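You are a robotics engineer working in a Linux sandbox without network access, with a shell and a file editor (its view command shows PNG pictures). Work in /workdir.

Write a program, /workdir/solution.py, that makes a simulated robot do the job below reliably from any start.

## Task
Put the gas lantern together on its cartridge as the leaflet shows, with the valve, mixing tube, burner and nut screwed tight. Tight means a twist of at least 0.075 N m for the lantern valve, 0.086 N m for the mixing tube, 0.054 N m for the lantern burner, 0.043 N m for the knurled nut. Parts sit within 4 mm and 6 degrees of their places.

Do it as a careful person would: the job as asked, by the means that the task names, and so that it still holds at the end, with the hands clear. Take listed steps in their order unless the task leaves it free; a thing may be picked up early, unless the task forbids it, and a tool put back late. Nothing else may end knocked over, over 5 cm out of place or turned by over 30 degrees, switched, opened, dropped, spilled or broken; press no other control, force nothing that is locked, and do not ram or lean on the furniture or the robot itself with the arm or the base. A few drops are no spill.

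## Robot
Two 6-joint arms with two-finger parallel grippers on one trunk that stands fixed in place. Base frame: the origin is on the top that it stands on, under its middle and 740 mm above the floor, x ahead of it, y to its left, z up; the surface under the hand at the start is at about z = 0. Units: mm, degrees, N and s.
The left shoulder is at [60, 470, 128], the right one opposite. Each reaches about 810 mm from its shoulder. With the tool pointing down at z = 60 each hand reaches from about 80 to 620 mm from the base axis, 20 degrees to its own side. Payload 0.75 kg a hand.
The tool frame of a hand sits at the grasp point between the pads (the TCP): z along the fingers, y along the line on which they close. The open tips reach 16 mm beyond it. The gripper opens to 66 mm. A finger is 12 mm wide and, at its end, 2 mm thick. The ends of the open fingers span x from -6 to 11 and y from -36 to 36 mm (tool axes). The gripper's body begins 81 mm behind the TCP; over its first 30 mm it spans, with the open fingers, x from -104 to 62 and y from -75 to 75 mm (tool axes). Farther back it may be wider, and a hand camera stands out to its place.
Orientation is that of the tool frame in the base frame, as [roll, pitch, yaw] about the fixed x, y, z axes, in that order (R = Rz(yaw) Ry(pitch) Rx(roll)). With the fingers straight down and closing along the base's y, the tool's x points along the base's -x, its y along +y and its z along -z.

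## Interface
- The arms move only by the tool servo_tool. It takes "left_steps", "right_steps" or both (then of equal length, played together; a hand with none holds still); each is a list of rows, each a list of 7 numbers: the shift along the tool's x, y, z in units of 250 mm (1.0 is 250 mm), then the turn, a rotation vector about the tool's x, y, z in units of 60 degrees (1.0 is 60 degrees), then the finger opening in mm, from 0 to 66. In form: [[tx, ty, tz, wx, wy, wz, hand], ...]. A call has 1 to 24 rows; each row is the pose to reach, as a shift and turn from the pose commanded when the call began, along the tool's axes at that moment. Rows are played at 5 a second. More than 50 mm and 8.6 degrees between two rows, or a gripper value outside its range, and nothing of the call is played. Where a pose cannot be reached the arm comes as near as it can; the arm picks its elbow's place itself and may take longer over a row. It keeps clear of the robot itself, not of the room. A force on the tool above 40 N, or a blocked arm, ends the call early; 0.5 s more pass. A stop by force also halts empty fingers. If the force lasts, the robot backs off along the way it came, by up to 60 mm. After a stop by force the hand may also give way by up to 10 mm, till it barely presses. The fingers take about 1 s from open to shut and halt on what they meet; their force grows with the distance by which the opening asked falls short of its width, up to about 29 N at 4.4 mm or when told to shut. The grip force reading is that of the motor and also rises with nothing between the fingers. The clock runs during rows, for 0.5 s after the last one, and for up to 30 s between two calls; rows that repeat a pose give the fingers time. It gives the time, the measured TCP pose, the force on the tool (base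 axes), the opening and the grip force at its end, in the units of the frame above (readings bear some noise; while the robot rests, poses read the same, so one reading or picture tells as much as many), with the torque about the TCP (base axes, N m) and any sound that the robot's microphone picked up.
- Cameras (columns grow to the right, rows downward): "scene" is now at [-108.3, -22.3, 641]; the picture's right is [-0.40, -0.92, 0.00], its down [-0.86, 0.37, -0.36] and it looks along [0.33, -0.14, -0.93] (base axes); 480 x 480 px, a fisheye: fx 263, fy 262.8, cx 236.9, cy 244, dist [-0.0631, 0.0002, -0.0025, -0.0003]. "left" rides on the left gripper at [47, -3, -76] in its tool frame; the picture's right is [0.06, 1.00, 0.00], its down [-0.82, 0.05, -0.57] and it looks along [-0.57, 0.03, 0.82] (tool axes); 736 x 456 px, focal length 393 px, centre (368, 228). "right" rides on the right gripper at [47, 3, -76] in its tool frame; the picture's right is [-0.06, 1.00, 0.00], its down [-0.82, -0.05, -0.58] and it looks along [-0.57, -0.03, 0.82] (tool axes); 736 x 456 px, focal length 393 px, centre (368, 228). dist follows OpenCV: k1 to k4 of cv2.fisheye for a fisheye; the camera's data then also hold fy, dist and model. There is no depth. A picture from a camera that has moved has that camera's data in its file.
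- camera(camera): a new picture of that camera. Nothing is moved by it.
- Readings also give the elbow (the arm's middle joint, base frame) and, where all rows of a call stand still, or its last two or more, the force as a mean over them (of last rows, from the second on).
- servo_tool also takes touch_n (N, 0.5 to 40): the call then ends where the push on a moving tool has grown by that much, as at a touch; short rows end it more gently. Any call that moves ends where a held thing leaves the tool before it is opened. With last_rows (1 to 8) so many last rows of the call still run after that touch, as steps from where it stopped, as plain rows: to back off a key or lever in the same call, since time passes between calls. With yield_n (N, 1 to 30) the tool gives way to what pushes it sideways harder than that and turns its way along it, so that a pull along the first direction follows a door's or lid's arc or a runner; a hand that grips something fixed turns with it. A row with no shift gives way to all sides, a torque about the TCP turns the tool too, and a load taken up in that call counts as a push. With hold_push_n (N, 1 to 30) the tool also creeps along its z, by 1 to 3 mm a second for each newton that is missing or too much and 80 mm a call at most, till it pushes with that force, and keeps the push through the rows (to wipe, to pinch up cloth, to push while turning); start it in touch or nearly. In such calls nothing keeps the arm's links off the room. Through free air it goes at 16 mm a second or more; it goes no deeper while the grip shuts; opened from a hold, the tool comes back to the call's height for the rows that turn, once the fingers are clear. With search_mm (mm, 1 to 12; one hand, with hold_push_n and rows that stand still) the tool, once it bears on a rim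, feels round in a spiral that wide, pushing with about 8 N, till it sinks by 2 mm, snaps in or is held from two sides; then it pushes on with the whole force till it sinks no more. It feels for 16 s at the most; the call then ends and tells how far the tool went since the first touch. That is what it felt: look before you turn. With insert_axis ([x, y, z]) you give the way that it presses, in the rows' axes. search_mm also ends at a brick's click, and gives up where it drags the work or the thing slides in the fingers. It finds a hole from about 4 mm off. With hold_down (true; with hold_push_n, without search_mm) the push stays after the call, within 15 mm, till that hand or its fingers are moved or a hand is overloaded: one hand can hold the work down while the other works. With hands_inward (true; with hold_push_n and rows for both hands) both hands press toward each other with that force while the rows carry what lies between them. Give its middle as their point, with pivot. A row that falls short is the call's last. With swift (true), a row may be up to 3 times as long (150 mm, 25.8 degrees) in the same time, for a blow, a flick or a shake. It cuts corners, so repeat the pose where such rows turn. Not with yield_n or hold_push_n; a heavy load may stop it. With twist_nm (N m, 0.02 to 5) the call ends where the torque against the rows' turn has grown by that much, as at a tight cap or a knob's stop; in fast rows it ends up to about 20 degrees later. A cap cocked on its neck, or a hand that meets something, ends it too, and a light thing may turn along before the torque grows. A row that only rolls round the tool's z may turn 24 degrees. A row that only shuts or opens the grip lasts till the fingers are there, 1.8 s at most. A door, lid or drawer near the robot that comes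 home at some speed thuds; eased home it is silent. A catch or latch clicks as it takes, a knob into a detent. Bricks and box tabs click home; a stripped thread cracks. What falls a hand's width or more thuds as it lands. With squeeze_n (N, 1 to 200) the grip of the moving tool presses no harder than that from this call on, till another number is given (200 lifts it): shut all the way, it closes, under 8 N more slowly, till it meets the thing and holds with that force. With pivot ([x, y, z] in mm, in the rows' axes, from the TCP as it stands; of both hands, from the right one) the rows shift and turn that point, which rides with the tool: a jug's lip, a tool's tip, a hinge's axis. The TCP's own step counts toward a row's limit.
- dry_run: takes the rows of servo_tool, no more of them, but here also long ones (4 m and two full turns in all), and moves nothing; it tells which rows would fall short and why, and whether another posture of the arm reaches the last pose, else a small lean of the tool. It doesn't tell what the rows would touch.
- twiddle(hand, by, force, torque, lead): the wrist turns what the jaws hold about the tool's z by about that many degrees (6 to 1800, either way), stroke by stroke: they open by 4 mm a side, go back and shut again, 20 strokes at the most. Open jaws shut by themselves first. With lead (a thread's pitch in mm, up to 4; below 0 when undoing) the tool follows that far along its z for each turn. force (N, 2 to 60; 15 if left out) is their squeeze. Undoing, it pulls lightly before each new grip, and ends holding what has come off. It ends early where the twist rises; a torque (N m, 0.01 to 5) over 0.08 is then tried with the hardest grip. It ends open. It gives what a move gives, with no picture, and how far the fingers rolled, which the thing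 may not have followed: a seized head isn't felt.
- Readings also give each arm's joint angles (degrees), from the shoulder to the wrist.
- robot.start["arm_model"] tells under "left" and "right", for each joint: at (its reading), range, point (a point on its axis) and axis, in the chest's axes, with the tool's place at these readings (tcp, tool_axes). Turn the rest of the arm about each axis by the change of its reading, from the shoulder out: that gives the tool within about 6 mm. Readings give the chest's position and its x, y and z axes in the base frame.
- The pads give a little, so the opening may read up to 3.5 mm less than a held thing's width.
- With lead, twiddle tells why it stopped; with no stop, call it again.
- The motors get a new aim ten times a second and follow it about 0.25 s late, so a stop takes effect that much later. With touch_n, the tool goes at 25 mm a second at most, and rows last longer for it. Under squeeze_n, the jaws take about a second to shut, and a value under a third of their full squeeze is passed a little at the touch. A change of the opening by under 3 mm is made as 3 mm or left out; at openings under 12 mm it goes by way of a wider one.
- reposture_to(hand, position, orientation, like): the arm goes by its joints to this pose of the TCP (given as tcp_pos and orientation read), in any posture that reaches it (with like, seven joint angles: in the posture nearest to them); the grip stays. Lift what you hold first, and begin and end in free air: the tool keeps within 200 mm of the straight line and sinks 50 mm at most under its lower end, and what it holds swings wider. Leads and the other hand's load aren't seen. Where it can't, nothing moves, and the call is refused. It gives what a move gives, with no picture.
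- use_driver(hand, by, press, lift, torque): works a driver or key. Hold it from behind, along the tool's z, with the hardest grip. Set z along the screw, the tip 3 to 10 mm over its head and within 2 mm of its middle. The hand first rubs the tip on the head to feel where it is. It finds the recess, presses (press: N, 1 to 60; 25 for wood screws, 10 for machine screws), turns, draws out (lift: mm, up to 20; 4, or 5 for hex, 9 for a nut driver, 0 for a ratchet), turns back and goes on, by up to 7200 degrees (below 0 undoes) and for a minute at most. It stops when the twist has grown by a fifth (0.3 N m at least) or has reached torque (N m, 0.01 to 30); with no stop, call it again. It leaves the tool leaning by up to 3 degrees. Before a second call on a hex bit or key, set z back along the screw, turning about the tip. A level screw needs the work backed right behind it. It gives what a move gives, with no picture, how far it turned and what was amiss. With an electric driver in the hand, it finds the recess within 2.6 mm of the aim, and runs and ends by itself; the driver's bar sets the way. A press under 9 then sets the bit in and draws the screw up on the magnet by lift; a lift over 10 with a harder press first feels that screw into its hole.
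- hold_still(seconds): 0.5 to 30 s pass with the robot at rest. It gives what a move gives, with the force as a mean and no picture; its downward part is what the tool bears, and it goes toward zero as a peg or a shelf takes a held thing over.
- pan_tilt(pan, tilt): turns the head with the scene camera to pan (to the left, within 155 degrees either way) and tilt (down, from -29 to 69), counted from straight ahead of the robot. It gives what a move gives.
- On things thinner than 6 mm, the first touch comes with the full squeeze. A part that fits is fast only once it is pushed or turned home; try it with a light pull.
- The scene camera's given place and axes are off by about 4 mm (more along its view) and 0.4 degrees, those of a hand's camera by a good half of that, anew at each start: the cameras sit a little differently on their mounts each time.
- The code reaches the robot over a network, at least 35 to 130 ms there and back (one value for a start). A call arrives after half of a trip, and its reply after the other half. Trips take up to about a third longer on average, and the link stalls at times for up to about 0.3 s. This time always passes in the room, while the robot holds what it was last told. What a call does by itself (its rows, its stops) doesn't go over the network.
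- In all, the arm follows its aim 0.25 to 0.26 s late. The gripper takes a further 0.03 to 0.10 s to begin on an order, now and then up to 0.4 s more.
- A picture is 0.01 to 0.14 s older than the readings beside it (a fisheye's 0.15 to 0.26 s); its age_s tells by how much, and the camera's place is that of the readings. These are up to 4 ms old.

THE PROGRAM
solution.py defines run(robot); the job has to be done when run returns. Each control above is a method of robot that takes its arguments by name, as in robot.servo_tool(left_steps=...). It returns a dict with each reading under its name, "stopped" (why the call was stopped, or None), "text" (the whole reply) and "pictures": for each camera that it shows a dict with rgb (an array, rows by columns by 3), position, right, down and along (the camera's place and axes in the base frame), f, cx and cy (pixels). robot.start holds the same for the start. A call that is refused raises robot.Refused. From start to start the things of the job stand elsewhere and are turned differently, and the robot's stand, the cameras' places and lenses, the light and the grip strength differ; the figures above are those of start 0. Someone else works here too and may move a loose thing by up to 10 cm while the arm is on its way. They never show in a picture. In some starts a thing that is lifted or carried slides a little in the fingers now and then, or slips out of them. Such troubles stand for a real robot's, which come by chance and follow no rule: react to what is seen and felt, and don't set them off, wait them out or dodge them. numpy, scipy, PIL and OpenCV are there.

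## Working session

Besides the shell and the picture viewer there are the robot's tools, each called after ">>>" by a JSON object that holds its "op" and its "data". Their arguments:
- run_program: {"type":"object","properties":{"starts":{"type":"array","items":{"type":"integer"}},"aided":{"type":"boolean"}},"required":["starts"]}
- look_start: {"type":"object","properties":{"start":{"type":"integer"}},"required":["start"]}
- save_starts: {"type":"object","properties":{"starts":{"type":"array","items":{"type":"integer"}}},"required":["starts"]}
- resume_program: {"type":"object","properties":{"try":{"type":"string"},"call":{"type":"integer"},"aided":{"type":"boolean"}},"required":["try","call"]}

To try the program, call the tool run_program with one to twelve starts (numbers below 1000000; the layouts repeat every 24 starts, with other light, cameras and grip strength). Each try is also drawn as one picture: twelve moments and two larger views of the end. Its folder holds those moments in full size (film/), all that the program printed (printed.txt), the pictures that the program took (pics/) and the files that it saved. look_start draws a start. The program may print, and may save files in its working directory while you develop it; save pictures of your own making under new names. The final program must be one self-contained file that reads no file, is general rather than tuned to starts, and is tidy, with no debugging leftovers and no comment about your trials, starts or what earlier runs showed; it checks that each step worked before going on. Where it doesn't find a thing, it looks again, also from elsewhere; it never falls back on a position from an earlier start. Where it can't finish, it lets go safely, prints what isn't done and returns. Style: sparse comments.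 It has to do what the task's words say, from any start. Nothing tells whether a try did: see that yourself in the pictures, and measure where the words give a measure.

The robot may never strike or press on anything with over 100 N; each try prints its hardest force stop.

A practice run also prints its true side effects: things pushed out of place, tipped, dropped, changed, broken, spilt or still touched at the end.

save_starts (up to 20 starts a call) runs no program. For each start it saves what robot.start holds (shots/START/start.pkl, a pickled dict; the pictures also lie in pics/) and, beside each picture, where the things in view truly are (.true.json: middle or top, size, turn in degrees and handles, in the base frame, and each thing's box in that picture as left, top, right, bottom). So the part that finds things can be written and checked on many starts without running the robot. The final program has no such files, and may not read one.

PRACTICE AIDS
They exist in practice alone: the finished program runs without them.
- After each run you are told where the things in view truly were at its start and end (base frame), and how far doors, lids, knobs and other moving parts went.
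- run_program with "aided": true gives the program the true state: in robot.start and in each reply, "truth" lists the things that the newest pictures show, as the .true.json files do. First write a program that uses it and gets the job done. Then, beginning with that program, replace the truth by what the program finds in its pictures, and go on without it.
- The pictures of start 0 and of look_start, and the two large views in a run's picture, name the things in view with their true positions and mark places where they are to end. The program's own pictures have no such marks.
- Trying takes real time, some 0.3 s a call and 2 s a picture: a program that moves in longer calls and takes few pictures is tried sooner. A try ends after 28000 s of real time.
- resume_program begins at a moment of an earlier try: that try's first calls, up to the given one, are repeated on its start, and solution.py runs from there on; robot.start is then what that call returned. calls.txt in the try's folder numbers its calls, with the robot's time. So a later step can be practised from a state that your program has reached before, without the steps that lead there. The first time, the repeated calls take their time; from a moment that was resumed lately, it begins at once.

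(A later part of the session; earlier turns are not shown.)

```bash
cd /workdir && cat src/d_cell.py
```

```text
# ---------------------------------------------------------------- the table

FAINT = {'guard': .1, 'globe': .19}
# Upright cylinders (radius, top) that enclose a part.
TIERS = {'cartridge': [(76, 10), (57, 62), (42, 78), (18, 86), (5, 95)], 'valve': [(36, 26), (16, 30), (8, 44)],
         'holder': [(31, 12), (7, 25)], 'tube': [(14, 28), (7, 55)], 'burner': [(12, 19), (7, 94)],
         'shield': [(33, 3), (11, 14)], 'hood': [(47, 5), (32, 9), (18, 25)]}
# Height of the foot, tilt and spin of a part that lies on its side.
FALLEN = {'valve': (16, 90, 0), 'jet': (5.7, 90, 30), 'tube': (13.75, 90, 0), 'burner': (13.8, 96.7, 0),
          'mantle': (14, 90, 0), 'guard': (37.9, 90, 0), 'globe': (29.9, 90, 0), 'nut': (12.9, 90, 0)}


class Part(Frame):
    def __init__(self, est, name):
        super().__init__(est)
        self.name, self.shape = name, SHAPES[name]
        self.found = self.done = False
        self.leads, self.last, self.misses = [], None, 0
        self.tried, self.turned = [], 0.

    @property
    def foot(self):
        return self.T[:3, 3]

    @property
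    def middle(self):
        return apply(self.T, self.shape.height / 2 * UP)

    @property
    def lying(self):
        return self.parent is None and self.T[2, 2] < .5

    @property
    def stance(self):
        """The frame in which it is taken: upright, or along its axis with x down."""
        axis = self.T[:3, 2]
        side = unit(np.cross(UP, axis))
        return pose(self.foot, np.c_[np.cross(side, axis), side, axis]) if self.lying else pose(self.foot)

    @property
    def hull(self):
        return np.vstack([CIRCLE * self.shape.radius + z * self.shape.height * UP for z in (0, .5, 1)] + [[0, 0, 0]])

    @property
    def cylinders(self):
        """Upright cylinders (x, y, radius, foot, top) that enclose it."""
        radius, height = self.shape.radius, self.shape.height
        tiers, (x, y, z) = TIERS.get(self.name, [(radius, height)]), self.foot
        if self.lying:
            return [(*apply(self.T, k * height * UP)[:2], tiers[0][0], 0, radius + tiers[0][0]) for k in (.15, .5, .85)]
        return [(x, y, r, z, z + top) for r, top in tiers]

    @property
    def slack(self):
        """How far it may have moved unseen: on the table, on another part or in the fingers."""
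        if self.parent is None:
            return np.diag(spread(2, .1, .05, 2))
        if isinstance(self.parent, Part):
            return np.diag(spread(1, 1.5, 1.2, 2))
        lever = np.eye(6)
        lever[:3, 3:] = -skew(self.local[:3, 3] - 14 * UP)
        return lever * np.r_[1.5, .3, 1.5, np.radians([.8, 2, .8])]

    def set_down(self, foot, yaw, lying, reach):
        height, tilt, spin = FALLEN[self.name] if lying else (0, 0, 0)
        T = pose(foot * [1, 1, 0] + height * UP, rot(yaw * UP) @ rot([0, tilt * DEG, 0]) @ rot(spin * DEG * UP))
        self.put(None, T, spread(reach, .3, .5, 6) if lying else spread(reach, .15, .1, 6 * (self.name == 'holder')))

    def lose(self):
        self.found, self.misses, self.last = False, 0, self.middle * [1, 1, 0]
        self.leads = [(1, self.last)]
        self.set_down(self.last, 0, False, 0)


def seen_as(T, sigma):
    """The covariance, in a camera's axes, of deviations in the axes of T."""
    M = np.kron(np.eye(2), T[:3, :3]) * sigma
    return M @ M.T


def fit_noise(shape, T):
    """What a fitted pose may be off by through the shape's model."""
    sight, size = T[:3, 3] * max(.003, .06 / shape.radius), max(2 * shape.radius, shape.height)
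    noise = np.diag(np.r_[[.08] * 3, [.12 / size] * 3] ** 2)
    noise[:3, :3] += np.outer(sight, sight)
    return noise


def off_mast(P):
    """The least distance of the points from the robot's mast and its foot."""
    x, y, z = P.T
    return min(np.hypot(x + .2 * (z - 80), y).min() - 24, np.linalg.norm(P - [10, 0, 35], axis=1).min() - 50)


def off_cylinders(P, cylinders):
    x, y, radius, foot, top = np.array([(0, 0, 42, 0, 25), *cylinders]).T[:, :, None]
    return np.max([np.hypot(P[:, 0] - x, P[:, 1] - y) - radius, P[:, 2] - top, foot - P[:, 2]], 0).min()


class Cell:
    """The robot and what it knows of the table."""

    def __init__(self, robot):
        self.robot, self.est = robot, Filter()
        self.arms = [Arm(robot, self.est, side) for side in ('left', 'right')]
        self.parts = {name: Part(self.est, name) for name in SHAPES}
        self.cartridge = self.parts['cartridge']
        self.leaflet = self.first = None

    def stack(self):
        return [self.cartridge] + [part for part in self.parts.values() if part.parent is self.cartridge]

    # ---- looking

    def snap(self, arm):
        view = View(self.robot.camera(camera=arm.side)['pictures'][arm.side])
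        doubt = np.trace(self.est.P[arm.slot, arm.slot])
        self.est.loosen(arm.tool.slot, np.r_[[150 * doubt] * 3, [doubt / 2] * 3])
        fingers = Fingers(arm.width)
        T, H = self.est.relative(arm.eye, arm.tool)
        if arm.held is None and arm.width > 15:
            fit = self.best_fit(view, fingers, [(T, H @ self.est.P @ H.T + np.diag(spread(.1, .1, .05, .05) ** 2))])
            if fit and fit.score > .45:
                self.est.absorb(arm.eye, arm.tool, fit, np.diag(spread(.2, .2, .15, .15) ** 2), 40)
        view.cover([apply(inv(arm.eye.local), outline) for outline in fingers.outlines])
        view.maps, view.arm, arm.view = None, arm, view
        return view

    def best_fit(self, view, shape, guesses, others=()):
        """The best fit for any of the guesses, each a pose and its covariance."""
        tries = sorted(((score, start, T, cov) for T, cov in guesses
                        for score, start in scan(view, shape, T, cov, others)), key=lambda t: -t[0])
        fits = [Fit(view, shape, start, T, cov, others) for _, start, T, cov in tries[:5 + len(guesses) // 2]]
        return max((fit for fit in fits if fit.count >= 20), key=lambda fit: fit.merit, default=None)

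    def in_front(self, view, part, T):
        """The known parts that may hide a part at T."""
        back, others = inv(view.arm.eye.T), []
        middle = apply(T, part.shape.height / 2 * UP)
        for other in self.parts.values():
            if other.found and other is not part:
                S = back @ other.T
                centre = apply(S, other.shape.height / 2 * UP)
                sizes = sum(np.hypot(p.shape.radius, p.shape.height / 2) / np.linalg.norm(c)
                            for p, c in ((part, middle), (other, centre)))
                if np.linalg.norm(unit(centre) - unit(middle)) < sizes * 1.2:
                    others.append((other.shape, S))
        return others

    def in_sight(self, view, part, spot=None):
        """The share of a part's edges that the view would show."""
        T = inv(view.arm.eye.T) @ (part.T if spot is None else pose(spot))
        middle = apply(T, part.shape.height / 2 * UP)
        if middle[2] < 40 or np.abs(view.project(middle) / view.size - .5).max() > .75:
            return 0.
        whole = len(view.outline(part.shape, T, 6)[0])
        return view.outline(part.shape, T, 6, self.in_front(view, part, T))[3].sum() / max(whole, 1)

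    def convincing(self, part, fit, least=.33):
        return fit is not None and fit.score > least + 1.2 / np.sqrt(fit.count) - FAINT.get(part.name, 0)

    def track(self, view, part):
        """Measures a part near where it is expected; tells whether it was seen there."""
        eye, mover, held = view.arm.eye, self.cartridge if part.done else part, part is view.arm.held
        T, H = self.est.relative(eye, part)
        noise, others = fit_noise(part.shape, T), self.in_front(view, part, T)
        cov, slack, scale = H @ self.est.P @ H.T + noise, H[:, mover.slot] @ mover.slack, 1
        fit = self.best_fit(view, part.shape, [(T, cov + slack @ slack.T)], others)
        if not self.convincing(part, fit, .55) and not (part.name == 'globe' and part.parent):
            swung = [inv(eye.local) @ pose(14 * UP, rot([0, a * DEG, 0])) @ pose(-14 * UP) @ part.local for a in (20, -20)]
            far = self.best_fit(view.halved(), part.shape, [(S, cov + 12 * slack @ slack.T) for S in [T] + swung * held],
                                others)
            far = far and self.best_fit(view, part.shape, [(far.T, cov + slack @ slack.T)], others)
            if self.convincing(part, far, .47) and (fit is None or far.score > fit.score + .06):
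                fit, scale = far, 3.5
        if not self.convincing(part, fit, .28 if part.done else .33):
            return False
        if not self.est.absorb(eye, part, fit, noise, 25):
            if not self.convincing(part, fit, .45):
                return False
            self.est.loosen(mover.slot, scale * mover.slack)
            self.est.absorb(eye, part, fit, noise)
        part.misses = 0
        return True

    def discover(self, view, part, spots):
        """Looks for a part on the table near any of the spots; one that was lost may have fallen over."""
        eye, half = view.arm.eye, part.shape.height / 2

        def guess(spot, yaw, lying, reach):
            part.set_down(spot - lying * half * toward(yaw), yaw, lying, reach)
            T, H = self.est.relative(eye, part)
            return T, H @ self.est.P @ H.T + fit_noise(part.shape, T)

        def place(fit):
            T = eye.T @ fit.T
            return apply(T, half * UP), bearing(T[:, 2 if T[2, 2] < .5 else 0]), T[2, 2] < .5

        ways = [(yaw, False) for yaw in np.radians(range(0, 180, 20 if part.name == 'holder' else 180))]
        if part.last is not None and part.name in FALLEN:
            ways += [(yaw, True) for yaw in np.radians(range(0, 360, 15))]
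        part.found = False
        fit = self.best_fit(view, part.shape, [guess(spot, *way, 14) for spot, way in product(spots, ways)])
        if fit and part.last is not None:
            spot, yaw, lying = place(fit)
            turns = np.radians([0, 5, -5, 180, 175, 185] if lying else [0])
            fit = self.best_fit(view, part.shape, [guess(spot, yaw + turn, lying, 2) for turn in turns],
                                self.in_front(view, part, fit.T))
        least = (.39 if part.last is None else .35) + FAINT.get(part.name, 0) / 2
        if not self.convincing(part, fit, least) or fit.share < .6 or fit.count < 25:
            return False
        guess(*place(fit), 28)
        part.found = (not self.occupied(part.middle, part) and not self.screened(view, part.middle * [1, 1, 0])
                      and self.est.absorb(eye, part, fit, fit_noise(part.shape, fit.T), 40))
        return part.found

    def screened(self, view, spot):
        """Tells whether the mast or the leaflet stands between the camera and a spot."""
        return self.room(np.linspace(spot + 10 * UP, view.arm.eye.T[:3, 3], 30), []) < 0

    def occupied(self, spot, part):
        """Tells whether another part leaves no room for this one at a spot."""
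        radius = part.shape.radius - (7 if part.last is None else 15)
        return any(np.linalg.norm((other.middle - spot)[:2]) < other.shape.radius + radius
                   for other in self.parts.values() if other.found and other.parent is None and other is not part)

    def overview(self, parts):
        """Ranks the places where the scene camera may show each of the parts."""
        view = View(self.robot.camera(camera='scene')['pictures']['scene'])
        back, self.first = inv(view.given), self.first or view
        table = np.median(view.tint(apply(back, np.mgrid[0:400:15, -400:400:15, :1].reshape(3, -1).T)), 0)
        if self.leaflet is None:
            self.leaflet = find_leaflet(view, table)
        tiles = [np.array([x, y, 0.]) for x in range(-90, 480, 70) for y in range(-490, 491, 70)]
        screens = self.obstacles(*(part for part in self.parts.values() if part not in self.stack() or not self.cartridge.found))
        news = [(strength, spot) for strength, spot in novelties(view, self.first, table)
                if off_cylinders(np.linspace(spot + 10 * UP, view.given[:3, 3], 80), screens) > 6]
        for part in parts:
            leads = []
            for tile, yaw in product(tiles, range(0, 90, 30 if part.name == 'holder' else 90)):
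                T = back @ pose(tile, rot(yaw * DEG * UP))
                leads += [(score - .15 * off_colour(view, part.name, S, table), (view.given @ S)[:3, 3] * [1, 1, 0])
                          for score, S in scan(view, part.shape, T, seen_as(back, np.array([17, 16, 0, 0, 0, 0])))]
            if part.last is not None:
                leads += [(.25 + strength - np.linalg.norm(spot - part.last) / 2000, spot) for strength, spot in news]
                leads = [(score + .1 * (np.linalg.norm(spot - part.last) < 125), spot) for score, spot in leads]
                fair = sorted(score for score, _ in leads)[-8]
                leads += [(fair, part.last + 56 * spot) for spot in [0 * UP, *CIRCLE[::2], *1.75 * CIRCLE[1::2]]]
            part.leads = []
            for score, spot in sorted(leads, key=lambda lead: -lead[0]):
                if all(np.linalg.norm(spot - other) > 28 for _, other in part.leads) and self.room(spot[None] + 12 * UP, []) > 3:
                    part.leads.append((score, spot))

    def survey(self, parts):
        """Looks at the best leads with the hands till the parts are found."""
        for _ in range(7 + len(parts)):
            for part in parts:
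                part.leads = [(score, spot) for score, spot in part.leads if not self.occupied(spot, part)]
            missing = sorted((part for part in parts if part.leads and not part.found), key=lambda p: -p.leads[0][0])
            if not missing:
                break
            part, tried = missing[0], missing[0].leads[0]
            for arm in sorted(self.arms, key=lambda arm: np.linalg.norm(tried[1] - arm.shoulder)):
                if not arm.held and self.face(arm, tried[1] + part.shape.height / 2 * UP, 215 + part.shape.height / 3):
                    view = self.snap(arm)
                    self.refresh(view)
                    for other in missing:
                        self.check_leads(view, other)
                    break
            part.leads = [lead for lead in part.leads if lead is not tried]

    def check_leads(self, view, part):
        back = inv(view.arm.eye.T)
        near = [lead for lead in part.leads[:40] if np.linalg.norm(apply(back, lead[1])) < 360
                and self.in_sight(view, part, lead[1]) > (.8 if part.last is None else .55)][:5]
        if near and not self.discover(view, part, [spot for _, spot in near]):
            part.leads = [(score - .1 * any(spot is s for _, s in near), spot) for score, spot in part.leads]
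            part.leads.sort(key=lambda lead: -lead[0])

    def refresh(self, view, but=None):
        """Measures the known parts on the table that the view shows well; notes those that are gone."""
        for part in self.parts.values():
            if part.found and part.parent is None and part is not but:
                distance, share = np.linalg.norm(part.foot - view.arm.eye.T[:3, 3]), self.in_sight(view, part)
                if distance < 380 and share > .6 and not self.screened(view, part.foot) and not self.track(view, part):
                    part.misses += distance < 330 and share > .8
                    if part.misses > 1:
                        log('GONE', part.name)  #D
                        part.lose()

    def calibrate(self, arm):
        """Looks at the cartridge from several sides to learn the arm's errors."""
        part, seen = self.cartridge, 0
        for spin, lean, opening in ((0, 0, 66), (65, 0, 50), (-65, 0, 40), (0, 22, 60), (30, 10, 66), (-30, 10, 66)):
            if seen == 4 or not (part.found or part.leads):
                break
            spot = part.foot if part.found else part.leads[0][1]
            if not self.face(arm, spot + 60 * UP, 250, [spin], [lean, lean + 15], opening):
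                continue
            view = self.snap(arm)
            if (part.found and self.track(view, part)) or self.discover(view, part, [spot]):
                seen += 1
            elif len(part.leads) > 1 and spin < 0:
                part.leads.pop(0)
        if seen < 3:
            raise Trouble('the cartridge was not found')
        arm.calibrated = True

    # ---- moving

    def obstacles(self, *ignored):
        """Upright cylinders around everything that stands about."""
        rows = [(*arm.shoulder[:2], radius, 0, top) for arm in self.arms for radius, top in ((100, 45), (60, 165))]
        for part in self.parts.values():
            if part in ignored or any(part is arm.held for arm in self.arms):
                continue
            if part.found:
                rows += part.cylinders
            elif part.leads:
                rows.append((*part.leads[0][1][:2], part.shape.radius + 12, 0, part.shape.height))
        return rows

    def room(self, P, obstacles):
        """The least distance of the points from the obstacles, the mast and the leaflet."""
        least = min(off_cylinders(P, obstacles), off_mast(P))
        if self.leaflet is not None:
            x, y, z = apply(inv(self.leaflet), P).T
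            least = min(least, np.max([np.abs(x) - 218, .45 * z - .89 * y - 8, y - 200, z - 272], 0).min())
        return least

    def elbow_room(self, arm, q, hull, obstacles):
        """The room of the forearm, and that by which the robot, going by its readings, keeps the hand off the mast."""
        T, P, _ = arm.chain(q)
        limbs = np.vstack([np.linspace(P[2], P[4], 10), np.linspace(P[4], apply(T, -150 * UP), 3)])
        return min(self.room(limbs, obstacles) - 40, off_mast(apply(T, hull)))

    def clearance(self, arm, q, hull, obstacles):
        P = apply(arm.at(q), hull)
        return min(self.room(P, obstacles), P[:, 2].min(), self.elbow_room(arm, q, hull, obstacles))

    def hull(self, arm, opening=None):
        """Points that outline a hand with its load, in the tool frame."""
        if arm.held is None:
            return arm.body(opening)
        return np.vstack([arm.body(arm.width), apply(arm.held.local, arm.held.hull)])

    def travel(self, arm, T, opening=None):
        for other in self.arms:
            if other is not arm:
                self.park(other)
        self.go(arm, T, opening)

    def go(self, arm, T, opening=None):
        """Takes the hand to T through free air, by the way that leaves most room."""
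        goal = arm.solve(T)
        if goal is None:
            raise Trouble('out of reach')
        hull, obstacles = self.hull(arm, max(arm.opening, opening or 0)), self.obstacles()

        def stations(q):
            S = arm.at(q)
            inward, level = -toward(arm.radial(S[:3, 3])), max(arm.at(arm.q)[2, 3], T[2, 3]) + 20 - S[2, 3]
            shifts = [up * UP + back * inward for up, back in
                      ((50, 0), (110, 0), (level, 0), (0, 110), (50, 130), (180, 0), (110, 200))] + [-90 * S[:3, 2]]
            vias = [arm.solve(pose(shift) @ S, q) for shift in shifts]
            return [[]] + [[via] for via in vias if via is not None]

        def length(path):
            return sum(np.abs(b - a)[:5].max() for a, b in zip(path, path[1:]))

        ends, best = [(self.clearance(arm, q, hull, obstacles), q) for q in (arm.q, goal)], (-np.inf, None)
        for path in sorted(([arm.q] + a + b + [goal] for a, b in product(stations(arm.q), stations(goal))), key=length):
            way = np.vstack([np.linspace(a, b, int(np.abs(b - a).max() / (3 * DEG)) + 2)[1:] for a, b in zip(path, path[1:])])
            spare = np.inf
            for q in way:
                wanted = min(35, *(room + 60 * np.abs(q - end)[:5].max() for room, end in ends))
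                spare = min(spare, self.clearance(arm, q, hull, obstacles) - wanted)
                if spare < best[0]:
                    break
            if spare > best[0]:
                best = (spare, path)
            if spare > -3:
                break
        path = best[1]
        ease = goal + (path[-2] - goal) * min(.5, 1.2 * DEG / np.abs(path[-2] - goal).max(initial=1e-6))
        arm.parked = False
        log('   travel spare %.0f via %d' % (best[0], len(path) - 2))  #D
        arm.follow([via for via in path[1:-1] for _ in range(2)] + [ease, goal], opening)

    def park(self, arm):
        if not arm.parked:
            self.go(arm, pose(arm.shoulder * [1, 1, 0] + [190, 0, 250], hand_axes(0)))
            arm.parked = True

    def face(self, arm, point, distance, spins=(0, 40, -40, 80, -80), leans=(0, 15, 30), opening=66):
        """Takes the camera to where it shows a point between the fingers; tells whether there is such a place."""
        hull, obstacles = self.hull(arm, opening), self.obstacles()
        for extra, lean, spin in product((0, 45, 90), leans, spins):
            R = hand_axes(arm.radial(point) + spin * DEG, lean * DEG)
            T = pose(point - R @ (arm.eye.local[:3, 3] + (distance + extra) * np.array([-.42, 0, .91])), R)
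            q = arm.solve(T)
            if q is not None and self.clearance(arm, q, hull, obstacles) > 22 and apply(T, hull)[:, 2].min() > 110:
                self.travel(arm, T, opening)
                return True
        return False
```

```bash
cd /workdir && cat src/e_job.py
```

```text
# ---------------------------------------------------------------- the job

class Hold:
    """The finger tips take a part at the height tips, side from its axis, and then read width."""

    def __init__(self, tips, width, opening, side=0., squeeze=200, leans=(0, 15, 30, 45)):
        self.tips, self.width, self.opening, self.side = tips, width, opening, side
        self.squeeze, self.leans = squeeze, np.radians(leans)

    def tool(self, stance, heading, lean):
        R, corner = hand_axes(heading, lean), 7.5 if lean >= 0 else -1.7
        x, depth = corner * abs(np.sin(lean)), max(abs(lean) / DEG - 55, 0) / 8
        return stance @ pose((self.tips + (corner - x) * np.sin(lean)) * UP + R @ [-x, self.side, depth - 16], R)


class Step:
    """Where a part goes.

    It is centred on the part onto. Its foot has to find its way in at the heights gates, comes to lie at rest and
    ends at home, down a thread of 1 mm pitch if twist (N m) is to make it tight.
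    """

    def __init__(self, onto, gates, rest, home=None, twist=0.):
        self.onto, self.gates, self.rest, self.home, self.twist = onto, gates, rest, home or rest, twist


LEAFLET = {
    'valve': Step('cartridge', [95], 89.2, 86, .075),
    'jet': Step('valve', [129.5], 120.5),
    'seat': Step('valve', [141.5, 129.5], 116.3),
    'tube': Step('valve', [141.5, 129.5], 122.4, 119.2, .086),
    'burner': Step('tube', [174], 168.4, 165.2, .054),
    'mantle': Step('burner', [259], 184),
    'guard': Step('seat', [130.5, 124.5], 118.7),
    'globe': Step('seat', [190.5, 124.8], 118.7),
    'shield': Step('burner', [259], 218.8),
    'hood': Step('burner', [259], 224.2),
    'nut': Step('burner', [259], 256, 249.3, .043),
}
UPRIGHT = {
    'valve': Hold(32.5, 14.9, 30), 'jet': Hold(10, 11.2, 26), 'seat': Hold(9.5, 1.5, 16, side=40.9),
    'tube': Hold(9, 26.6, 42), 'burner': Hold(6, 23, 40), 'mantle': Hold(10, 27.3, 42, squeeze=4),
    'guard': Hold(61, 3, 16, side=36.2, leans=(45, 55, 65)),
    'globe': Hold(77, 58.5, 66, squeeze=20, leans=(15, 30, 45, 55, 65)),
    'shield': Hold(5.5, 20.7, 38), 'hood': Hold(15, 35, 52), 'nut': Hold(3.5, 25, 40),
}
STEEP = (58, 72, -58, -70)
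LYING = {
    'valve': Hold(33, 14.9, 28, leans=STEEP), 'jet': Hold(10.5, 11.7, 22, leans=STEEP),
    'tube': Hold(32, 13.2, 28, leans=STEEP), 'burner': Hold(4, 23, 38, leans=STEEP),
    'mantle': Hold(9, 27.3, 42, squeeze=4, leans=STEEP), 'guard': Hold(61, 3, 16, side=36.2, leans=(50, 58, -58)),
    'globe': Hold(80, 58.5, 66, squeeze=20, leans=STEEP), 'nut': Hold(2, 25, 38, leans=STEEP),
}
FEELERS = [0 * UP, 0 * UP, *1.7 * CIRCLE[[0, 6, 2, 8, 4, 10]], *3.2 * CIRCLE[[1, 7, 3, 9, 5, 11]]]


def hold_of(part):
    return (LYING if part.lying else UPRIGHT)[part.name]


def headroom(part, T):
    """How far above the tool pose T open fingers are clear of a part."""
    return max(apply(part.T, part.hull)[:, 2].max() - apply(T, 16 * UP)[2] + 8, 20)


class Job(Cell):
    def __init__(self, robot):
        super().__init__(robot)
        self.holder = self.parts['holder']
        self.parts['jet'].put(self.holder, pose(4 * UP), spread(.1, .2, .3))
        self.refound = False

    def top(self):
        return max(part.foot[2] + part.shape.height for part in self.stack())

    def axis(self, part, z):
        """The point at the height z on the axis that a part is to be centred on."""
        base = self.parts[LEAFLET[part.name].onto]
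        return apply(base.T, (z - base.foot[2]) * UP)

    def over_lantern(self, part):
        return np.linalg.norm((part.foot - self.cartridge.foot)[:2]) < 22

    # ---- planning

    def best_heading(self, arm, part, stance, lean, lift, near, headings=None):
        """The best rating and heading with which the arm can hold a part at stance, and lift above it."""
        hold, radial, best = hold_of(part), arm.radial(stance[:3, 3]), (-np.inf, None)
        hull, obstacles, everything = arm.body(hold.opening), self.obstacles(part, *near), self.obstacles(part)
        hand = hull[:, 2] < -30
        for heading in radial + np.arange(-165, 166, 15) * DEG if headings is None else headings:
            T = hold.tool(stance, heading, lean)
            P, high = apply(T, hull), lift or headroom(part, T)
            room = min(P[hand, 2].min(), *(self.room(P + z * UP, obstacles) for z in (0, high / 2, high)))
            rating = -3 * abs(wrap(heading_of(T) - radial)) - 6 * abs(lean)
            if room < -4 * part.lying or P[:, 2].min() < -1 or min(room, 22) + rating <= best[0]:
                continue
            ends = [arm.solve(raised(T, z)) for z in (0, high)]
            if off_cylinders(P[hand], everything) < 3 or any(q is None for q in ends):
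                continue
            spare = min(self.elbow_room(arm, q, hull, everything) for q in ends)
            strain = max(6 * abs(q[3]) + 20 * max(40 * DEG - q[2], 0) + 50 * max(16 * DEG - abs(q[4]), 0) for q in ends)
            if spare > 0:
                best = max(best, (min(room, spare, 22) + rating - strain - 15 * (ends[0][4] * ends[1][4] < 0), heading))
        return best

    def plan(self, part):
        """The arm that is to take a part, its lean, and its headings at the part and at the lantern."""
        step, best = LEAFLET[part.name], (-np.inf, None)
        near = self.stack() if part.parent is self.cartridge else [part.parent]
        for arm, lean in product(self.arms, hold_of(part).leans):
            headings = None
            if part.lying:
                headings = np.pi * (lean < 0) + np.radians([0] if part.name == 'jet' else [0, 14, -14])
            elif part.name == 'jet':
                headings = bearing(part.T[:, 0]) + np.arange(6) * np.pi / 3
            there = self.best_heading(arm, part, pose(self.axis(part, step.home)), lean, self.top() - step.home + 16,
                                      self.stack())
            if there[0] + 22 > best[0]:
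                here = self.best_heading(arm, part, part.stance, lean, None, near, headings)
                rating = here[0] + there[0] - 6 * (step.twist * abs(lean) > 0) - 9 * part.tried.count((arm, lean))
                if rating > best[0]:
                    best = (rating, (arm, lean, here[1], there[1]))
        if best[1] is None:
            raise Trouble('no arm can take it to the lantern')
        log('plan', part.name, '%.1f' % best[0], best[1][0].side, np.degrees(best[1][1:]), 'lying' * int(part.lying))  #D
        return best[1]

    def holding(self, arm, foot, heading):
        """The tool pose that has the held part upright at foot."""
        local = arm.held.local
        up = local[:3, 2]
        side = unit(np.array([0, 1., 0]) - up[1] * up)
        R = rot(heading * UP) @ np.array([np.cross(side, up), side, up])
        return pose(foot - R @ local[:3, 3], R)

    def marks(self, view):
        """The firm parts of the lantern that a view shows best, each with its share in sight."""
        shares = [(self.in_sight(view, part), part) for part in self.stack()
                  if part is self.cartridge or part.done and part.name not in FAINT]
        return sorted((pair for pair in shares if pair[0] > .15), key=lambda pair: -pair[0])[:3]

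    def vantage(self, arm, T, heading):
        """A pose beside T from which the camera shows the lantern past the load."""
        now, best = arm.q, (-np.inf, T)
        hull, obstacles = self.hull(arm), self.obstacles()
        nods = (0, 25) if T[2, 0] < -.75 else (0,)
        for nod, distance, turn in product(nods, (25, 70, 130, 200), (0, 40, -40, 80, -80)):
            distance += arm.held.shape.radius
            S = pose(nod * UP - distance * toward(heading + turn * DEG)) @ T @ pose(R=rot([0, nod * DEG, 0]))
            q = arm.solve(S)
            if q is not None and self.clearance(arm, q, hull, obstacles) > 10:
                arm.q = q
                rating = min(sum(share for share, _ in self.marks(arm.view)), 1.3) - distance / 250 - nod / 80
                arm.q = now
                best = max(best, (rating, S), key=lambda pair: pair[0])
        log('   vantage %.2f' % best[0], best[1][:3, 3] - T[:3, 3])  #D
        return best[1]

    # ---- taking

    def watch(self, arm, part):
        """Measures a part and the lantern in a new picture; tells for each whether it was seen."""
        view = self.snap(arm)
        if part is arm.held:
            caged = part.name == 'globe' and part.foot[2] < LEAFLET['globe'].gates[0]
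            self.est.loosen(part.slot, .2 * part.slack * (not caged))
            return caged or self.track(view, part), any([self.track(view, mark) for _, mark in self.marks(view)])
        lantern = any([self.track(view, mark) for _, mark in self.marks(view)])
        return self.track(view, part), lantern

    def straddle(self, arm, part, heading, lean):
        """Brings the open fingers down around a part."""
        hold, sought = hold_of(part), self.holder if part.parent is self.holder else part
        high = headroom(part, hold.tool(part.stance, heading, lean))
        above = raised(hold.tool(part.stance, heading, lean), high) @ pose(-40 * UP)
        self.travel(arm, arm.within_reach(above), hold.opening)
        for z in (high, 5):
            view = self.snap(arm)
            if not self.track(view, sought):
                self.withdraw(arm, 50)
                self.doubt(arm, sought)
                raise Trouble('it is not where it was')
            if z == high:
                self.refresh(view, sought)
            arm.glide(arm.within_reach(raised(hold.tool(part.stance, heading, lean), z)), 8)

    def doubt(self, arm, part):
        """Has a part that was missed looked for again."""
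        if part.parent is self.cartridge:
            self.inspect(arm, part)
        else:
            (part.parent or part).lose()

    def close_on(self, arm, part, heading, lean):
        hold = arm.hold = hold_of(part)
        T = hold.tool(part.stance, heading, lean)
        arm.poise(T, (0, 0, 14))
        arm.sink(arm.at(arm.q)[2, 3] - T[2, 3])
        arm.ease()
        arm.grip(0, 7, squeeze_n=hold.squeeze)
        log('   closed', gap(arm.at(arm.q), T)[:3], 'width', arm.width)  #D
        if abs(arm.width - hold.width) > 2.5:
            arm.grip(hold.opening)
            self.withdraw(arm, headroom(part, T) + 20)
            self.doubt(arm, part)
            raise Trouble('the fingers did not get hold of it')
        on_corners = part.name == 'jet' and arm.width > 12
        held = inv(arm.tool.T) @ part.stance @ pose(R=rot((heading + on_corners * 30 * DEG) * UP))
        held[1, 3] = -hold.side
        part.put(arm.tool, held, .6 * spread(1, 1, 1, 1))
        self.est.loosen(part.slot, .7 * part.slack)
        part.found, arm.held, arm.grasp = True, part, arm.width

    def take(self, part):
        """Picks a part up; gives the arm that holds it."""
        arm, lean, heading, arm.heading = self.plan(part)
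        self.straddle(arm, part, heading, lean)
        part.tried.append((arm, lean))
        self.close_on(arm, part, heading, lean)
        if self.over_lantern(part):
            self.lift_off(arm)
        else:
            arm.taken = arm.at(arm.q)
            arm.glide(raised(arm.taken, 13))
            arm.glide(arm.within_reach(raised(arm.taken, 13) @ pose(-25 * UP)))
        seen = self.track(self.snap(arm), part)
        log('held', seen, part.local[:3, 3], np.degrees(np.arcsin(part.local[:2, 2])), 'width', arm.width, tru(part.name))  #D
        checkpoint(self, part.name + '_held')  #D
        return arm

    def withdraw(self, arm, distance):
        arm.glide(arm.within_reach(arm.at(arm.q) @ pose(-distance * UP)))

    def lift_off(self, arm):
        """Raises a load above the lantern."""
        arm.glide(arm.within_reach(raised(arm.at(arm.q), max(self.top() + 12 - arm.held.foot[2], 1))))

    def put_back(self, arm):
        """Sets a load down where it was taken."""
        part = arm.held
        self.travel(arm, arm.within_reach(raised(arm.taken, 20) @ pose(-25 * UP)))
        arm.glide(raised(arm.taken, 20))
        arm.glide(raised(arm.taken, 5), 4)
        arm.poise(arm.taken, tries=2)
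        arm.sink(arm.at(arm.q)[2, 3] - arm.taken[2, 3], 1)
        self.leave(arm)
        part.lose()

    # ---- placing

    def lower(self, arm, part):
        """Brings the held part down the lantern's axis till it rests."""
        step, shift = LEAFLET[part.name], FEELERS[0]

        def aim(z):
            return self.holding(arm, self.axis(part, z) + shift, arm.heading)

        self.travel(arm, self.vantage(arm, arm.within_reach(aim(self.top() + 14)), arm.heading))
        held, lantern = self.watch(arm, part)
        show(self, arm, 'vantage %s %s' % (held, lantern))  #D
        if not (held or part.name in FAINT):
            raise Trouble('it is not seen in the hand')
        if not (lantern or self.refound):
            self.cartridge.lose()
            self.refound = True
            raise Trouble('the lantern is not where it was')
        self.lift_off(arm)
        arm.glide(arm.within_reach(aim(self.top() + 11)))
        for gate in step.gates:
            through = max(gate - 4.5, (gate + step.rest) / 2)
            if part.foot[2] > gate + 16:
                arm.glide(aim(gate + 6), 6)
            for shift in FEELERS:
                self.watch(arm, part)
                arm.poise(aim(gate), part.local[:3, 3])
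                arm.sink(part.foot[2] - max(gate - 7.5, step.rest), 1)
                show(self, arm, 'gate')  #D
                if abs(arm.width - arm.grasp) > 2:
                    raise Trouble('it was wrenched in the fingers')
                if part.foot[2] < through:
                    break
                arm.glide(aim(gate + 5))
            else:
                raise Trouble('it does not go on')
        self.watch(arm, part)
        if part.foot[2] > through + 1:
            raise Trouble('it slid in the fingers')
        if part.foot[2] > step.rest + 12:
            shift = FEELERS[0]
            arm.glide(aim(step.rest + 6), 6)
            arm.poise(aim(step.rest), part.local[:3, 3], tries=1)
        arm.sink(max(part.foot[2] - step.rest, 0), 2.5)
        part.turned, self.refound = 0., False
        show(self, arm, 'rests')  #D

    def release(self, arm):
        """Opens the fingers on the part, which then counts to the lantern."""
        part = arm.held
        T, arm.held = inv(self.cartridge.T) @ part.T, None
        foot = T[:3, 3] * ([0, 0, 1] if np.hypot(*T[:2, 3]) < 22 else 1)
        part.put(self.cartridge, pose(foot, rot(bearing(T[:, 0]) * UP)), spread(1.2 if part.name in FAINT else .3, 1.5, .6))
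        self.est.loosen(self.cartridge.slot, spread(.7))
        arm.ease()
        arm.grip(arm.hold.opening)

    def leave(self, arm):
        clear = min(arm.held.shape.height - arm.hold.tips, 50) + 22
        self.release(arm)
        self.withdraw(arm, clear)

    def stroke(self, arm, part):
        """Turns the held part on; tells whether it got 'tight', 'slips' at the thread's end, or is still 'free'."""
        step, begin = LEAFLET[part.name], arm.rolled
        pace = (9 if part.turned < (step.rest - step.home - 1.4) * 2 * np.pi else 4) * DEG
        arm.sink(0, 6)
        while arm.rolled < 147 * DEG and arm.roll(150 * DEG - arm.rolled, pace, twist_nm=.06):
            # Pressing keeps the cartridge from turning along.
            arm.sink(0, 14)
            firm, twists = arm.roll(13 * DEG, DEG, twist_nm=max(1.25 * step.twist, .06)), []
            arm.sink(0, 14)
            for _ in range(3):
                arm.roll(1.2 * DEG)
                twists.append(arm.twist())
            show(self, arm, 'twists %s %s lag %.2f' % (firm, np.array(twists) * 1e3, (arm.aim - arm.q)[5] / DEG))  #D
            if firm and max(twists) > step.twist + .025:
                return 'tight'
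            if np.mean(twists) > .065:
                return 'slips'
            arm.ease()
            arm.sink(0, 6)
        part.turned += arm.rolled - begin
        show(self, arm, 'stroke lag %.2f' % ((arm.aim - arm.q)[5] / DEG))  #D
        return 'free'

    def screw(self, arm, part):
        """Turns a part that rests on its thread clockwise till it is tight; gives the arm that did it."""
        step, results = LEAFLET[part.name], []
        if arm.held and not (np.abs(part.local[:2, 2]).max() < 1.5 * DEG and abs(part.local[0, 3]) < 2):
            self.leave(arm)
        if not arm.held:
            _, heading, arm = max(((*self.best_heading(arm, part, part.stance, 0, 6, self.stack()), arm)
                                   for arm in self.arms), key=lambda choice: choice[0])
            if heading is None:
                raise Trouble('no arm can turn it')
            self.straddle(arm, part, heading, 0)
            self.close_on(arm, part, heading, 0)
        while True:
            try:
                results.append(self.stroke(arm, part))
            finally:
                self.release(arm)
            tight = results[-1] == 'tight' or results.count('slips') == 3
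            if tight or len(results) > step.rest - step.home + 5:
                break
            arm.roll(-168 * DEG - arm.rolled)
            self.watch(arm, part)
            log('   now at', part.local[:3, 3], tru(part.name), tru('cartridge'))  #D
            self.close_on(arm, part, heading_of(arm.at(arm.q)), 0)
        self.withdraw(arm, min(part.shape.height - arm.hold.tips, 50) + 22)
        if not tight:
            raise Trouble('it does not get tight')
        return arm

    def sits(self, part, top):
        """Tells whether a part is known to be on the lantern's axis, between its home and the height top."""
        T = part.local
        return (part.parent is self.cartridge and LEAFLET[part.name].home - 2.6 < T[2, 3] < top + 2.6
                and np.hypot(*T[:2, 3]) < 3.2 and T[2, 2] > np.cos(4 * DEG))

    def inspect(self, arm, part):
        """Looks at a part on the lantern, from other sides too if need be; tells whether it is home."""
        step, seen = LEAFLET[part.name], False
        for spins in (None, (0, 25, -25), (45, 25), (-45, -25)):
            distance = 165 + self.top() - part.middle[2] + part.shape.radius / 2
            if spins is None or self.face(arm, part.middle, distance, spins, (15, 30, 45, 60)):
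                if self.watch(arm, part)[0]:
                    seen = True
                    log('inspect', part.local[:3, 3] - step.home * UP, np.degrees(part.local[:2, 2]), tru(part.name), tru('cartridge'))  #D
                    if self.sits(part, step.home):
                        return True
        if not seen:
            part.lose()
        return False

    # ---- the whole

    def search(self):
        """Looks for all parts that are still needed and not known."""
        missing = [part for part in self.parts.values() if not part.found and part.parent is None
                   and (part is not self.holder or self.parts['jet'].parent is part)]
        if not missing:
            return
        for arm in self.arms:
            self.park(arm)
        self.overview(missing)
        for arm in self.arms:
            if not arm.calibrated:
                self.calibrate(arm)
        self.survey([part for part in missing if part.name != 'globe'])
        self.survey([part for part in missing if part.name == 'globe'])
        state(self)  #D

    def mount(self, part):
        step = LEAFLET[part.name]
        self.search()
        if not self.cartridge.found:
            raise Trouble('the cartridge was not found')
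        if not (self.holder if part.parent is self.holder else part).found:
            raise Trouble('it was not found')
        arm = next((arm for arm in self.arms if arm.held), None)
        if self.sits(part, step.rest):
            arm = part.tried[-1][0]
        else:
            arm = arm or self.take(part)
            self.lower(arm, part)
            if not step.twist:
                self.leave(arm)
        if step.twist:
            arm = self.screw(arm, part)
        if not self.inspect(arm, part):
            raise Trouble('it does not sit right')
        part.done = True

    def recover(self, afresh):
        """Frees the hands after a step has failed; a load that is still held is put back if afresh."""
        for arm in self.arms:
            part = arm.held
            if part is None:
                continue
            over = self.over_lantern(part)
            if arm.width > max(arm.grasp - 5, arm.grasp / 2):
                arm.grasp = arm.width
                if over:
                    self.lift_off(arm)
                if afresh:
                    self.put_back(arm)
                continue
            self.leave(arm)
            if over:
                part.put(self.cartridge, pose(LEAFLET[part.name].rest * UP), spread(.5, 1.5, .6))
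                self.inspect(arm, part)
            else:
                part.lose()

    def assemble(self, part):
        """Mounts a part, trying again after each trouble."""
        for attempt in range(7):
            try:
                if attempt:
                    self.recover(attempt in (3, 5) and part.name != 'jet')
                self.mount(part)
                checkpoint(self, part.name)  #D
                return
            except Trouble as trouble:
                print('%s: %s' % (part.name, trouble))
                trouble_seen(self, part.name, trouble)  #D

    def finish(self):
        """Lets go of what is still held and takes the hands away."""
        for _ in range(3):
            try:
                self.recover(True)
                for arm in self.arms:
                    self.park(arm)
                return
            except Trouble as trouble:
                print('clearing up: %s' % trouble)

    def work(self):
        for name in LEAFLET:
            if not self.parts[name].done:
                self.assemble(self.parts[name])
            if not self.parts[name].done:
                break
        self.finish()
        left = [name for name in LEAFLET if not self.parts[name].done]
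        print('Not done: ' + ', '.join(left) if left else 'The lantern is put together.')
```

```bash
cd /workdir && cat src/z_debug.py dev/x6.py dev/ed.py lg.sh dev/mk.py dev/x8.py; cat dev/off.py
```

```text
# ================================================================ debug only
import pickle, time, os
np.set_printoptions(suppress=True, precision=2, linewidth=220)
NAMES={'cartridge':'gas cartridge','valve':'lantern valve','holder':'jet holder','seat':'globe seat','tube':'mixing tube','burner':'lantern burner','mantle':'mesh mantle','guard':'wire guard','globe':'glass globe','shield':'heat shield','hood':'lantern hood','nut':'knurled nut','jet':'gas jet'}
LOGF=open('log.txt','w')
def log(*a):
    print('[%d]'%Spy.n,*a,file=LOGF,flush=True)
class Spy:
    n=0; pic=0; truth={}
    def __init__(s,r): s.r=r; s.start=r.start; s.Refused=r.Refused; s.take(r.start)
    def take(s,out):
        for t in out.get('truth') or []: Spy.truth[t['name']]=dict(t,call=Spy.n)
    def __getattr__(s,k):
        f=getattr(s.r,k)
        def call(**kw):
            out=f(**kw); Spy.n+=1; s.take(out)
            if k=='camera': Spy.pic+=1
            else:
                extra=[l for l in out['text'].split('\n') if l and (l.split(':')[0] not in out or 'reach' in l or 'sound' in l.split(':')[0])]
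                if extra or out.get('stopped'): log('   REPLY',k,(out.get('stopped') or '')[:90],[e[:200] for e in extra])
            return out
        return call
def tru(name):
    t=Spy.truth.get(NAMES[name]); return t and 'T(%s z%s y%s t%s @%s)'%(t['centre'][:2],t['foot_top_z'],t['yaw'],t['tilt'],t['call'])
_snap=Cell.snap; _best=Cell.best_fit; _absorb=Filter.absorb
CUR={}
def flush():
    if CUR: cv2.imwrite('v%03d.jpg'%CUR['n'],CUR['im'][...,::-1],[cv2.IMWRITE_JPEG_QUALITY,75]); CUR.clear()
def snap(self,arm):
    flush(); return _snap(self,arm)
def best_fit(self,view,shape,guesses,others=(),**kw):
    t0=time.process_time(); fit=_best(self,view,shape,guesses,others,**kw); name=next((n for n,s in SHAPES.items() if s is shape),'fingers')
    if view.size[0]<400: return fit
    if not CUR: CUR.update(n=Spy.n,im=cv2.resize(np.clip(view.rgb*1.3,0,255).astype(np.uint8),None,fx=2,fy=2,interpolation=cv2.INTER_CUBIC))
    if fit:
        X,u,_,seen=view.outline(shape,fit.T,4,others)
        for x in (u[seen]+.5)*2-.5: cv2.circle(CUR['im'],(int(x[0]*8),int(x[1]*8)),7,(255,0,255) if fit.score>.4 else (0,255,255),-1,cv2.LINE_AA,3)
        fit.tag='%s score %.2f n %d share %.2f d %.0f (%.1fs)'%(name,fit.score,fit.count,fit.share,np.linalg.norm(fit.T[:3,3]),time.process_time()-t0)
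        if name!='fingers': log('   fit',fit.tag)
    else: log('   fit',name,'none')
    return fit
def absorb(self,eye,frame,fit,noise,gate=np.inf):
    T=self.relative(eye,frame)[0]; ok=_absorb(self,eye,frame,fit,noise,gate); d=gap(self.relative(eye,frame)[0],T); R=eye.T[:3,:3]
    if hasattr(frame,'name') or not ok: log('      ->',getattr(frame,'name',fit.tag),ok,'surprise %.1f'%self.surprise,'moved',R@d[:3],R@d[3:]/DEG)
    return ok
Cell.snap=snap; Cell.best_fit=best_fit; Filter.absorb=absorb
def state(c):
    if not hasattr(c,'told'):
        c.told=1
        for a in c.arms:
            k=np.r_[1,1,1,[1/DEG]*3]
            log(a.side,'off',c.est.x[a.slot]/DEG,'base',c.est.x[a.base.slot]*k,'eye',c.est.x[a.eye.slot]*k)
    out=[]
    for p in c.parts.values():
        t=Spy.truth.get(NAMES[p.name])
        if p.parent is None and not p.found: out.append(p.name+' MISSING '+str(tru(p.name)))
        elif p.parent is None and t and np.linalg.norm(p.middle[:2]-t['centre'][:2])>16: out.append('%s WRONG %s %s'%(p.name,p.middle[:2],tru(p.name)))
        elif p.lying: out.append('%s LYING %s'%(p.name,p.middle[:2]))
    log('STATE',*out)
def checkpoint(c,tag):
    r=c.robot; c.robot=None
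    views=[a.view for a in c.arms]; first=c.first; c.first=first and first.picture
    for a in c.arms: a.view=None; a.robot=None; a.reply={k:v for k,v in a.reply.items() if k!='pictures'}
    class P(pickle.Pickler):
        def persistent_id(s,o):
            if isinstance(o,type) and o.__name__ in ('Cell','Job','Arm','Part','Frame','Filter','Hold'): return 'c:'+o.__name__
            for n,sh in SHAPES.items():
                if o is sh: return 's:'+n
    with open('cp_%s.pkl'%tag,'wb') as f: P(f).dump((Spy.n,c))
    log('CHECKPOINT',tag); c.robot=r; c.first=first
    for a,v in zip(c.arms,views): a.robot=r; a.view=v
def restore(data,robot):
    import io,base64,zlib
    class U(pickle.Unpickler):
        def persistent_load(s,k): return globals()[k[2:]] if k[0]=='c' else SHAPES[k[2:]]
    Spy.n,c=U(io.BytesIO(zlib.decompress(base64.b64decode(data)))).load(); c.robot=robot
    for a in c.arms: a.robot=robot
    if getattr(c,'first',None): c.first=View(c.first)
    return c
def show(c,arm,tag=''):
    r=arm.reply; s=arm.side
    f=(arm.held.foot if arm.held else arm.at(arm.q)[:3,3])-c.cartridge.foot
    log(tag,'foot',f,'lag1 %.1f'%((arm.aim-arm.q)[1]/DEG),'q6 %.1f'%(arm.q[5]/DEG),'Mz',r[s+'_wrist_torque'][2],'w',arm.width,*(['in',arm.held.local[:3,3],np.degrees(np.arcsin(arm.held.local[:2,2])),tru(arm.held.name)] if arm.held and 'vantage' in tag else []))
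def trouble_seen(c,name,trouble):
    import traceback
    log('TROUBLE',name,trouble,'<',' '.join(f.name for f in traceback.extract_tb(trouble.__traceback__)),'w',[a.width for a in c.arms])
    if Spy.truth:
        c.robot.camera(camera='scene'); log('   truth',tru(name),tru('cartridge'))
def run(robot):
    robot=Spy(robot)
    try:
        c=restore(CP,robot) if 'CP' in globals() else Job(robot)
        if 'patch' in globals(): patch(c)
        c.work()
        robot.camera(camera='scene')
        log('END',[n for n in LEAFLET if not c.parts[n].done],'cpu',time.process_time())
    finally: flush()
def edit(f,*pairs):
    f='/workdir/src/'+f; s=open(f).read()
    for a,b in pairs:
        assert s.count(a)==1,(f,a,s.count(a))
        s=s.replace(a,b)
    open(f,'w').write(s)
def between(f,a,b,new):
    f='/workdir/src/'+f; s=open(f).read(); i=s.index(a); j=s.index(b,i)
    open(f,'w').write(s[:i]+new+s[j:])
#!/bin/bash
# lg.sh run_start [from-pattern] [exclude] [width]
d=/workdir/runs/${1/_/_start}
sed -n "/${2:-.}/,\$p" $d/log.txt | sed 's/  */ /g; s/\[ /[/g; s/\.0,/,/g; s/\.0\]/]/g; s/; the commanded pose.*//' | grep -v -E -- "${3:-fit|->|poise|travel| off |CHECK|STATE$|now at}" | cut -c1-${4:-190}
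import sys,zlib,base64
# usage: mk.py run_dir tag  -> dev/cp.py with CP data; prints call number
import pickletools,pickle,io
d=open('%s/cp_%s.pkl'%(sys.argv[1],sys.argv[2]),'rb').read()
open('dev/cp.py','w').write("CP=%r\n"%base64.b64encode(zlib.compress(d)).decode())
print([l for l in open(sys.argv[1]+'/log.txt') if 'CHECKPOINT '+sys.argv[2] in l])
def probe(c,arm,Ts,tag):
    back=inv(arm.chain(arm.aim)[0]); rows=[]
    for T in Ts:
        g=gap(back@T,np.eye(4)); rows.append([*(g[:3]/250).tolist(),*(g[3:]/(60*DEG)).tolist(),arm.opening])
    try: t=c.robot.r.dry_run(**{arm.side+'_steps':rows})['text']
    except c.robot.Refused as e: log(tag,'refused',e); return None
    import re
    m=re.search(r'\(row (\d+): ([^;]*);',t)
    return (int(m[1])-1,m[2]) if m else (None,t[:60])
def mast(c,arm,zs,angs):
    for ang in angs:
        out=[]
        for z in zs:
            ds=np.arange(120,28,-4); R=hand_axes(90*DEG+(ang+90)*DEG*.5,45*DEG)
            Ts=[pose(d*toward(ang*DEG)+z*UP-16*R[:,2],R) for d in ds]
            r=probe(c,arm,Ts,'m')
            out.append('z%d:%s'%(z,r and (ds[r[0]] if r[0] is not None else None))+('' if r and 'body' in r[1] else '?'))
        log('MAST',ang,'held' if arm.held else '',*out)
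def topple(c,name):
    part=c.parts[name]; arm,lean,here,there=c.plan(part); c.take(arm,part,here,lean)
    if name=='nut':
        T=arm.at(arm.q); c.travel(arm,pose([60,-150,130],hand_axes(90*DEG,45*DEG))); mast(c,arm,(5,15,30,45,60,80,100,130),(-60,)); c.travel(arm,T)
    turn=(-70 if lean>=29*DEG else 55)*DEG
    for shift in ([0,0,0],[30,0,0],[0,30,0],[0,-30,0],[-30,0,0]) if name!='jet' else ([50,-30,0],[-50,-30,0],[0,-55,0]):
        T=arm.at(arm.q); mid=part.middle
        S=pose(mid+shift)@pose(R=rot(-turn*toward(here+np.pi/2)))@pose(-mid)@T
        S=raised(S,10-apply(S,c.hull(arm))[:,2].min())
        if arm.solve(S) is not None and c.room(apply(S,c.hull(arm)),c.obstacles())>3: break
    else:
        log('no room to topple',name); S=raised(T,20)
    c.travel(arm,S); arm.held=None; arm.grip(LEAFLET[name].opening); c.withdraw(arm,70); c.park(arm)
    c.robot.camera(camera='scene'); t=Spy.truth[NAMES[name]]; log('TOPPLED',name,tru(name))
    part.put(None,pose(np.array(t['centre'])*[1,1,0]),spread()); part.found=True
def run(robot):
    robot=Spy(robot)
    try:
        c=Job(robot); c.search(); arm=c.arms[1]
        c.travel(arm,pose([60,-150,130],hand_axes(90*DEG,45*DEG)),25)
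        mast(c,arm,(5,15,30,45,60,80,100,130,170,220,280),(-20,-60,-90))
        for y,z,lean in ((100,50,0),(200,30,0),(150,30,30),(100,150,0)):
            xs=np.arange(170,-60,-10); Ts=[pose([x,y,z],hand_axes(arm.radial(np.array([x,y,0])),lean*DEG)) for x in xs]
            r=probe(c,arm,[pose([170,-50,200],hand_axes(76*DEG))]+Ts,'f'); log('FORE',y,z,lean,r,r and r[0] and xs[r[0]-1])
        names=['nut','jet','valve','tube','mantle','burner','guard','globe']
        for name in names:
            try: topple(c,name)
            except Trouble as e:
                log('TROUBLE',name,e); c.recover()
        for name in names:
            part=c.parts[name]
            arm=min(c.arms,key=lambda a:np.linalg.norm(a.shoulder-part.foot))
            if c.face(arm,part.foot+15*UP,225): c.snap(arm); log('PIC',name,arm.side,tru(name)); checkpoint(c,'pic_'+name)
        for a in c.arms: c.park(a)
        robot.camera(camera='scene'); checkpoint(c,'lying')
    finally: flush()
import sys,os,glob,json,zlib,base64
os.chdir('/tmp')
exec(''.join(open(f).read() for f in sorted(glob.glob('/workdir/src/[a-y]_*.py')))+open('/workdir/src/z_debug.py').read())
def rdir(n): return '/workdir/runs/'+n.replace('_','_start')
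def load(n,tag): return restore(base64.b64encode(zlib.compress(open(rdir(n)+'/cp_%s.pkl'%tag,'rb').read())),None)
def pic(f):
    j=json.load(open(f[:-4]+'.json')); j['rgb']=cv2.imread(f)[...,::-1]; return j
def sync(arm,p):
    """sets arm.q from a picture's given camera pose"""
    T=View(p).given@inv(arm.eye.rest)
    x=arm.est.x.copy(); arm.est.x[:]=0; q=arm.solve(T); arm.est.x[:]=x; arm.q=q
def shrunk(p,k):
    p=dict(p); p['rgb']=cv2.resize(p['rgb'],None,fx=1/k,fy=1/k,interpolation=cv2.INTER_AREA); p['f']/=k; p['cx']/=k; p['cy']/=k; return p
def over(v,sh,T,z=2,im=None):
    if im is None: im=cv2.resize(v.rgb,None,fx=z,fy=z,interpolation=cv2.INTER_CUBIC)
    X,u,_,seen=v.outline(sh,T,4)
    for x in (u[seen]+.5)*z-.5: cv2.circle(im,(int(x[0]*8),int(x[1]*8)),7,(255,0,255),-1,cv2.LINE_AA,3)
    return im
def picat(run,call):
    """the picture taken by a call number"""
    t=[l.split() for l in open(rdir(run)+'/calls.txt')]
    k=sum(1 for l in t[:call] if l[-1]=='camera')
    fs=[f for f in sorted(glob.glob(rdir(run)+'/pics/*.png'),key=lambda f:int(os.path.basename(f).split('_')[0])) if not os.path.basename(f).startswith('000')]
    return fs[k-1]
def viewof(c,arm,f):
    v=View(pic(f)); v.cover([apply(inv(arm.eye.local),o) for o in Fingers(arm.width).outlines]); v.arm=arm; arm.view=v; return v
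def crop(v,im,T,h,r=110,z=1):
    k=im.shape[1]/v.size[0]; u=(v.project(apply(T,h/2*UP))*k).astype(int); r=int(r*k/2)
    return cv2.getRectSubPix(im,(2*r,2*r),(float(u[0]),float(u[1])))
def save(ims,n=4):
    while len(ims)%n: ims.append(ims[0]*0)
    cv2.imwrite('/tmp/m.jpg',np.vstack([np.hstack(ims[i:i+n]) for i in range(0,len(ims),n)])[...,::-1],[cv2.IMWRITE_JPEG_QUALITY,92])
def cpcall(run,tag): return int([l for l in open(rdir(run)+'/log.txt') if l.strip().endswith('CHECKPOINT '+tag)][-1][1:].split(']')[0])
def picof(run,c,arm):
    """the picture whose camera pose matches the arm's readings"""
    want=(arm.chain(arm.q)[0]@arm.eye.rest)[:3,3]
    fs=sorted(glob.glob(rdir(run)+'/pics/*_%s.png'%arm.side))
    d=[np.linalg.norm(np.array(json.load(open(f[:-4]+'.json'))['position'])-want) for f in fs]
    return [f for f,e in zip(fs,d) if e<min(d)+.05][-1]
def upgrade(c):
    c.holder=c.parts['holder']; c.refound=False; c.__dict__.setdefault('first',None)
    for p in c.parts.values(): p.__dict__.setdefault('tried',[]); p.__dict__.setdefault('turned',0.)
    for a in c.arms: a.calibrated=True; a.__dict__.setdefault('hold',None); a.__dict__.setdefault('taken',None)
    return c
```

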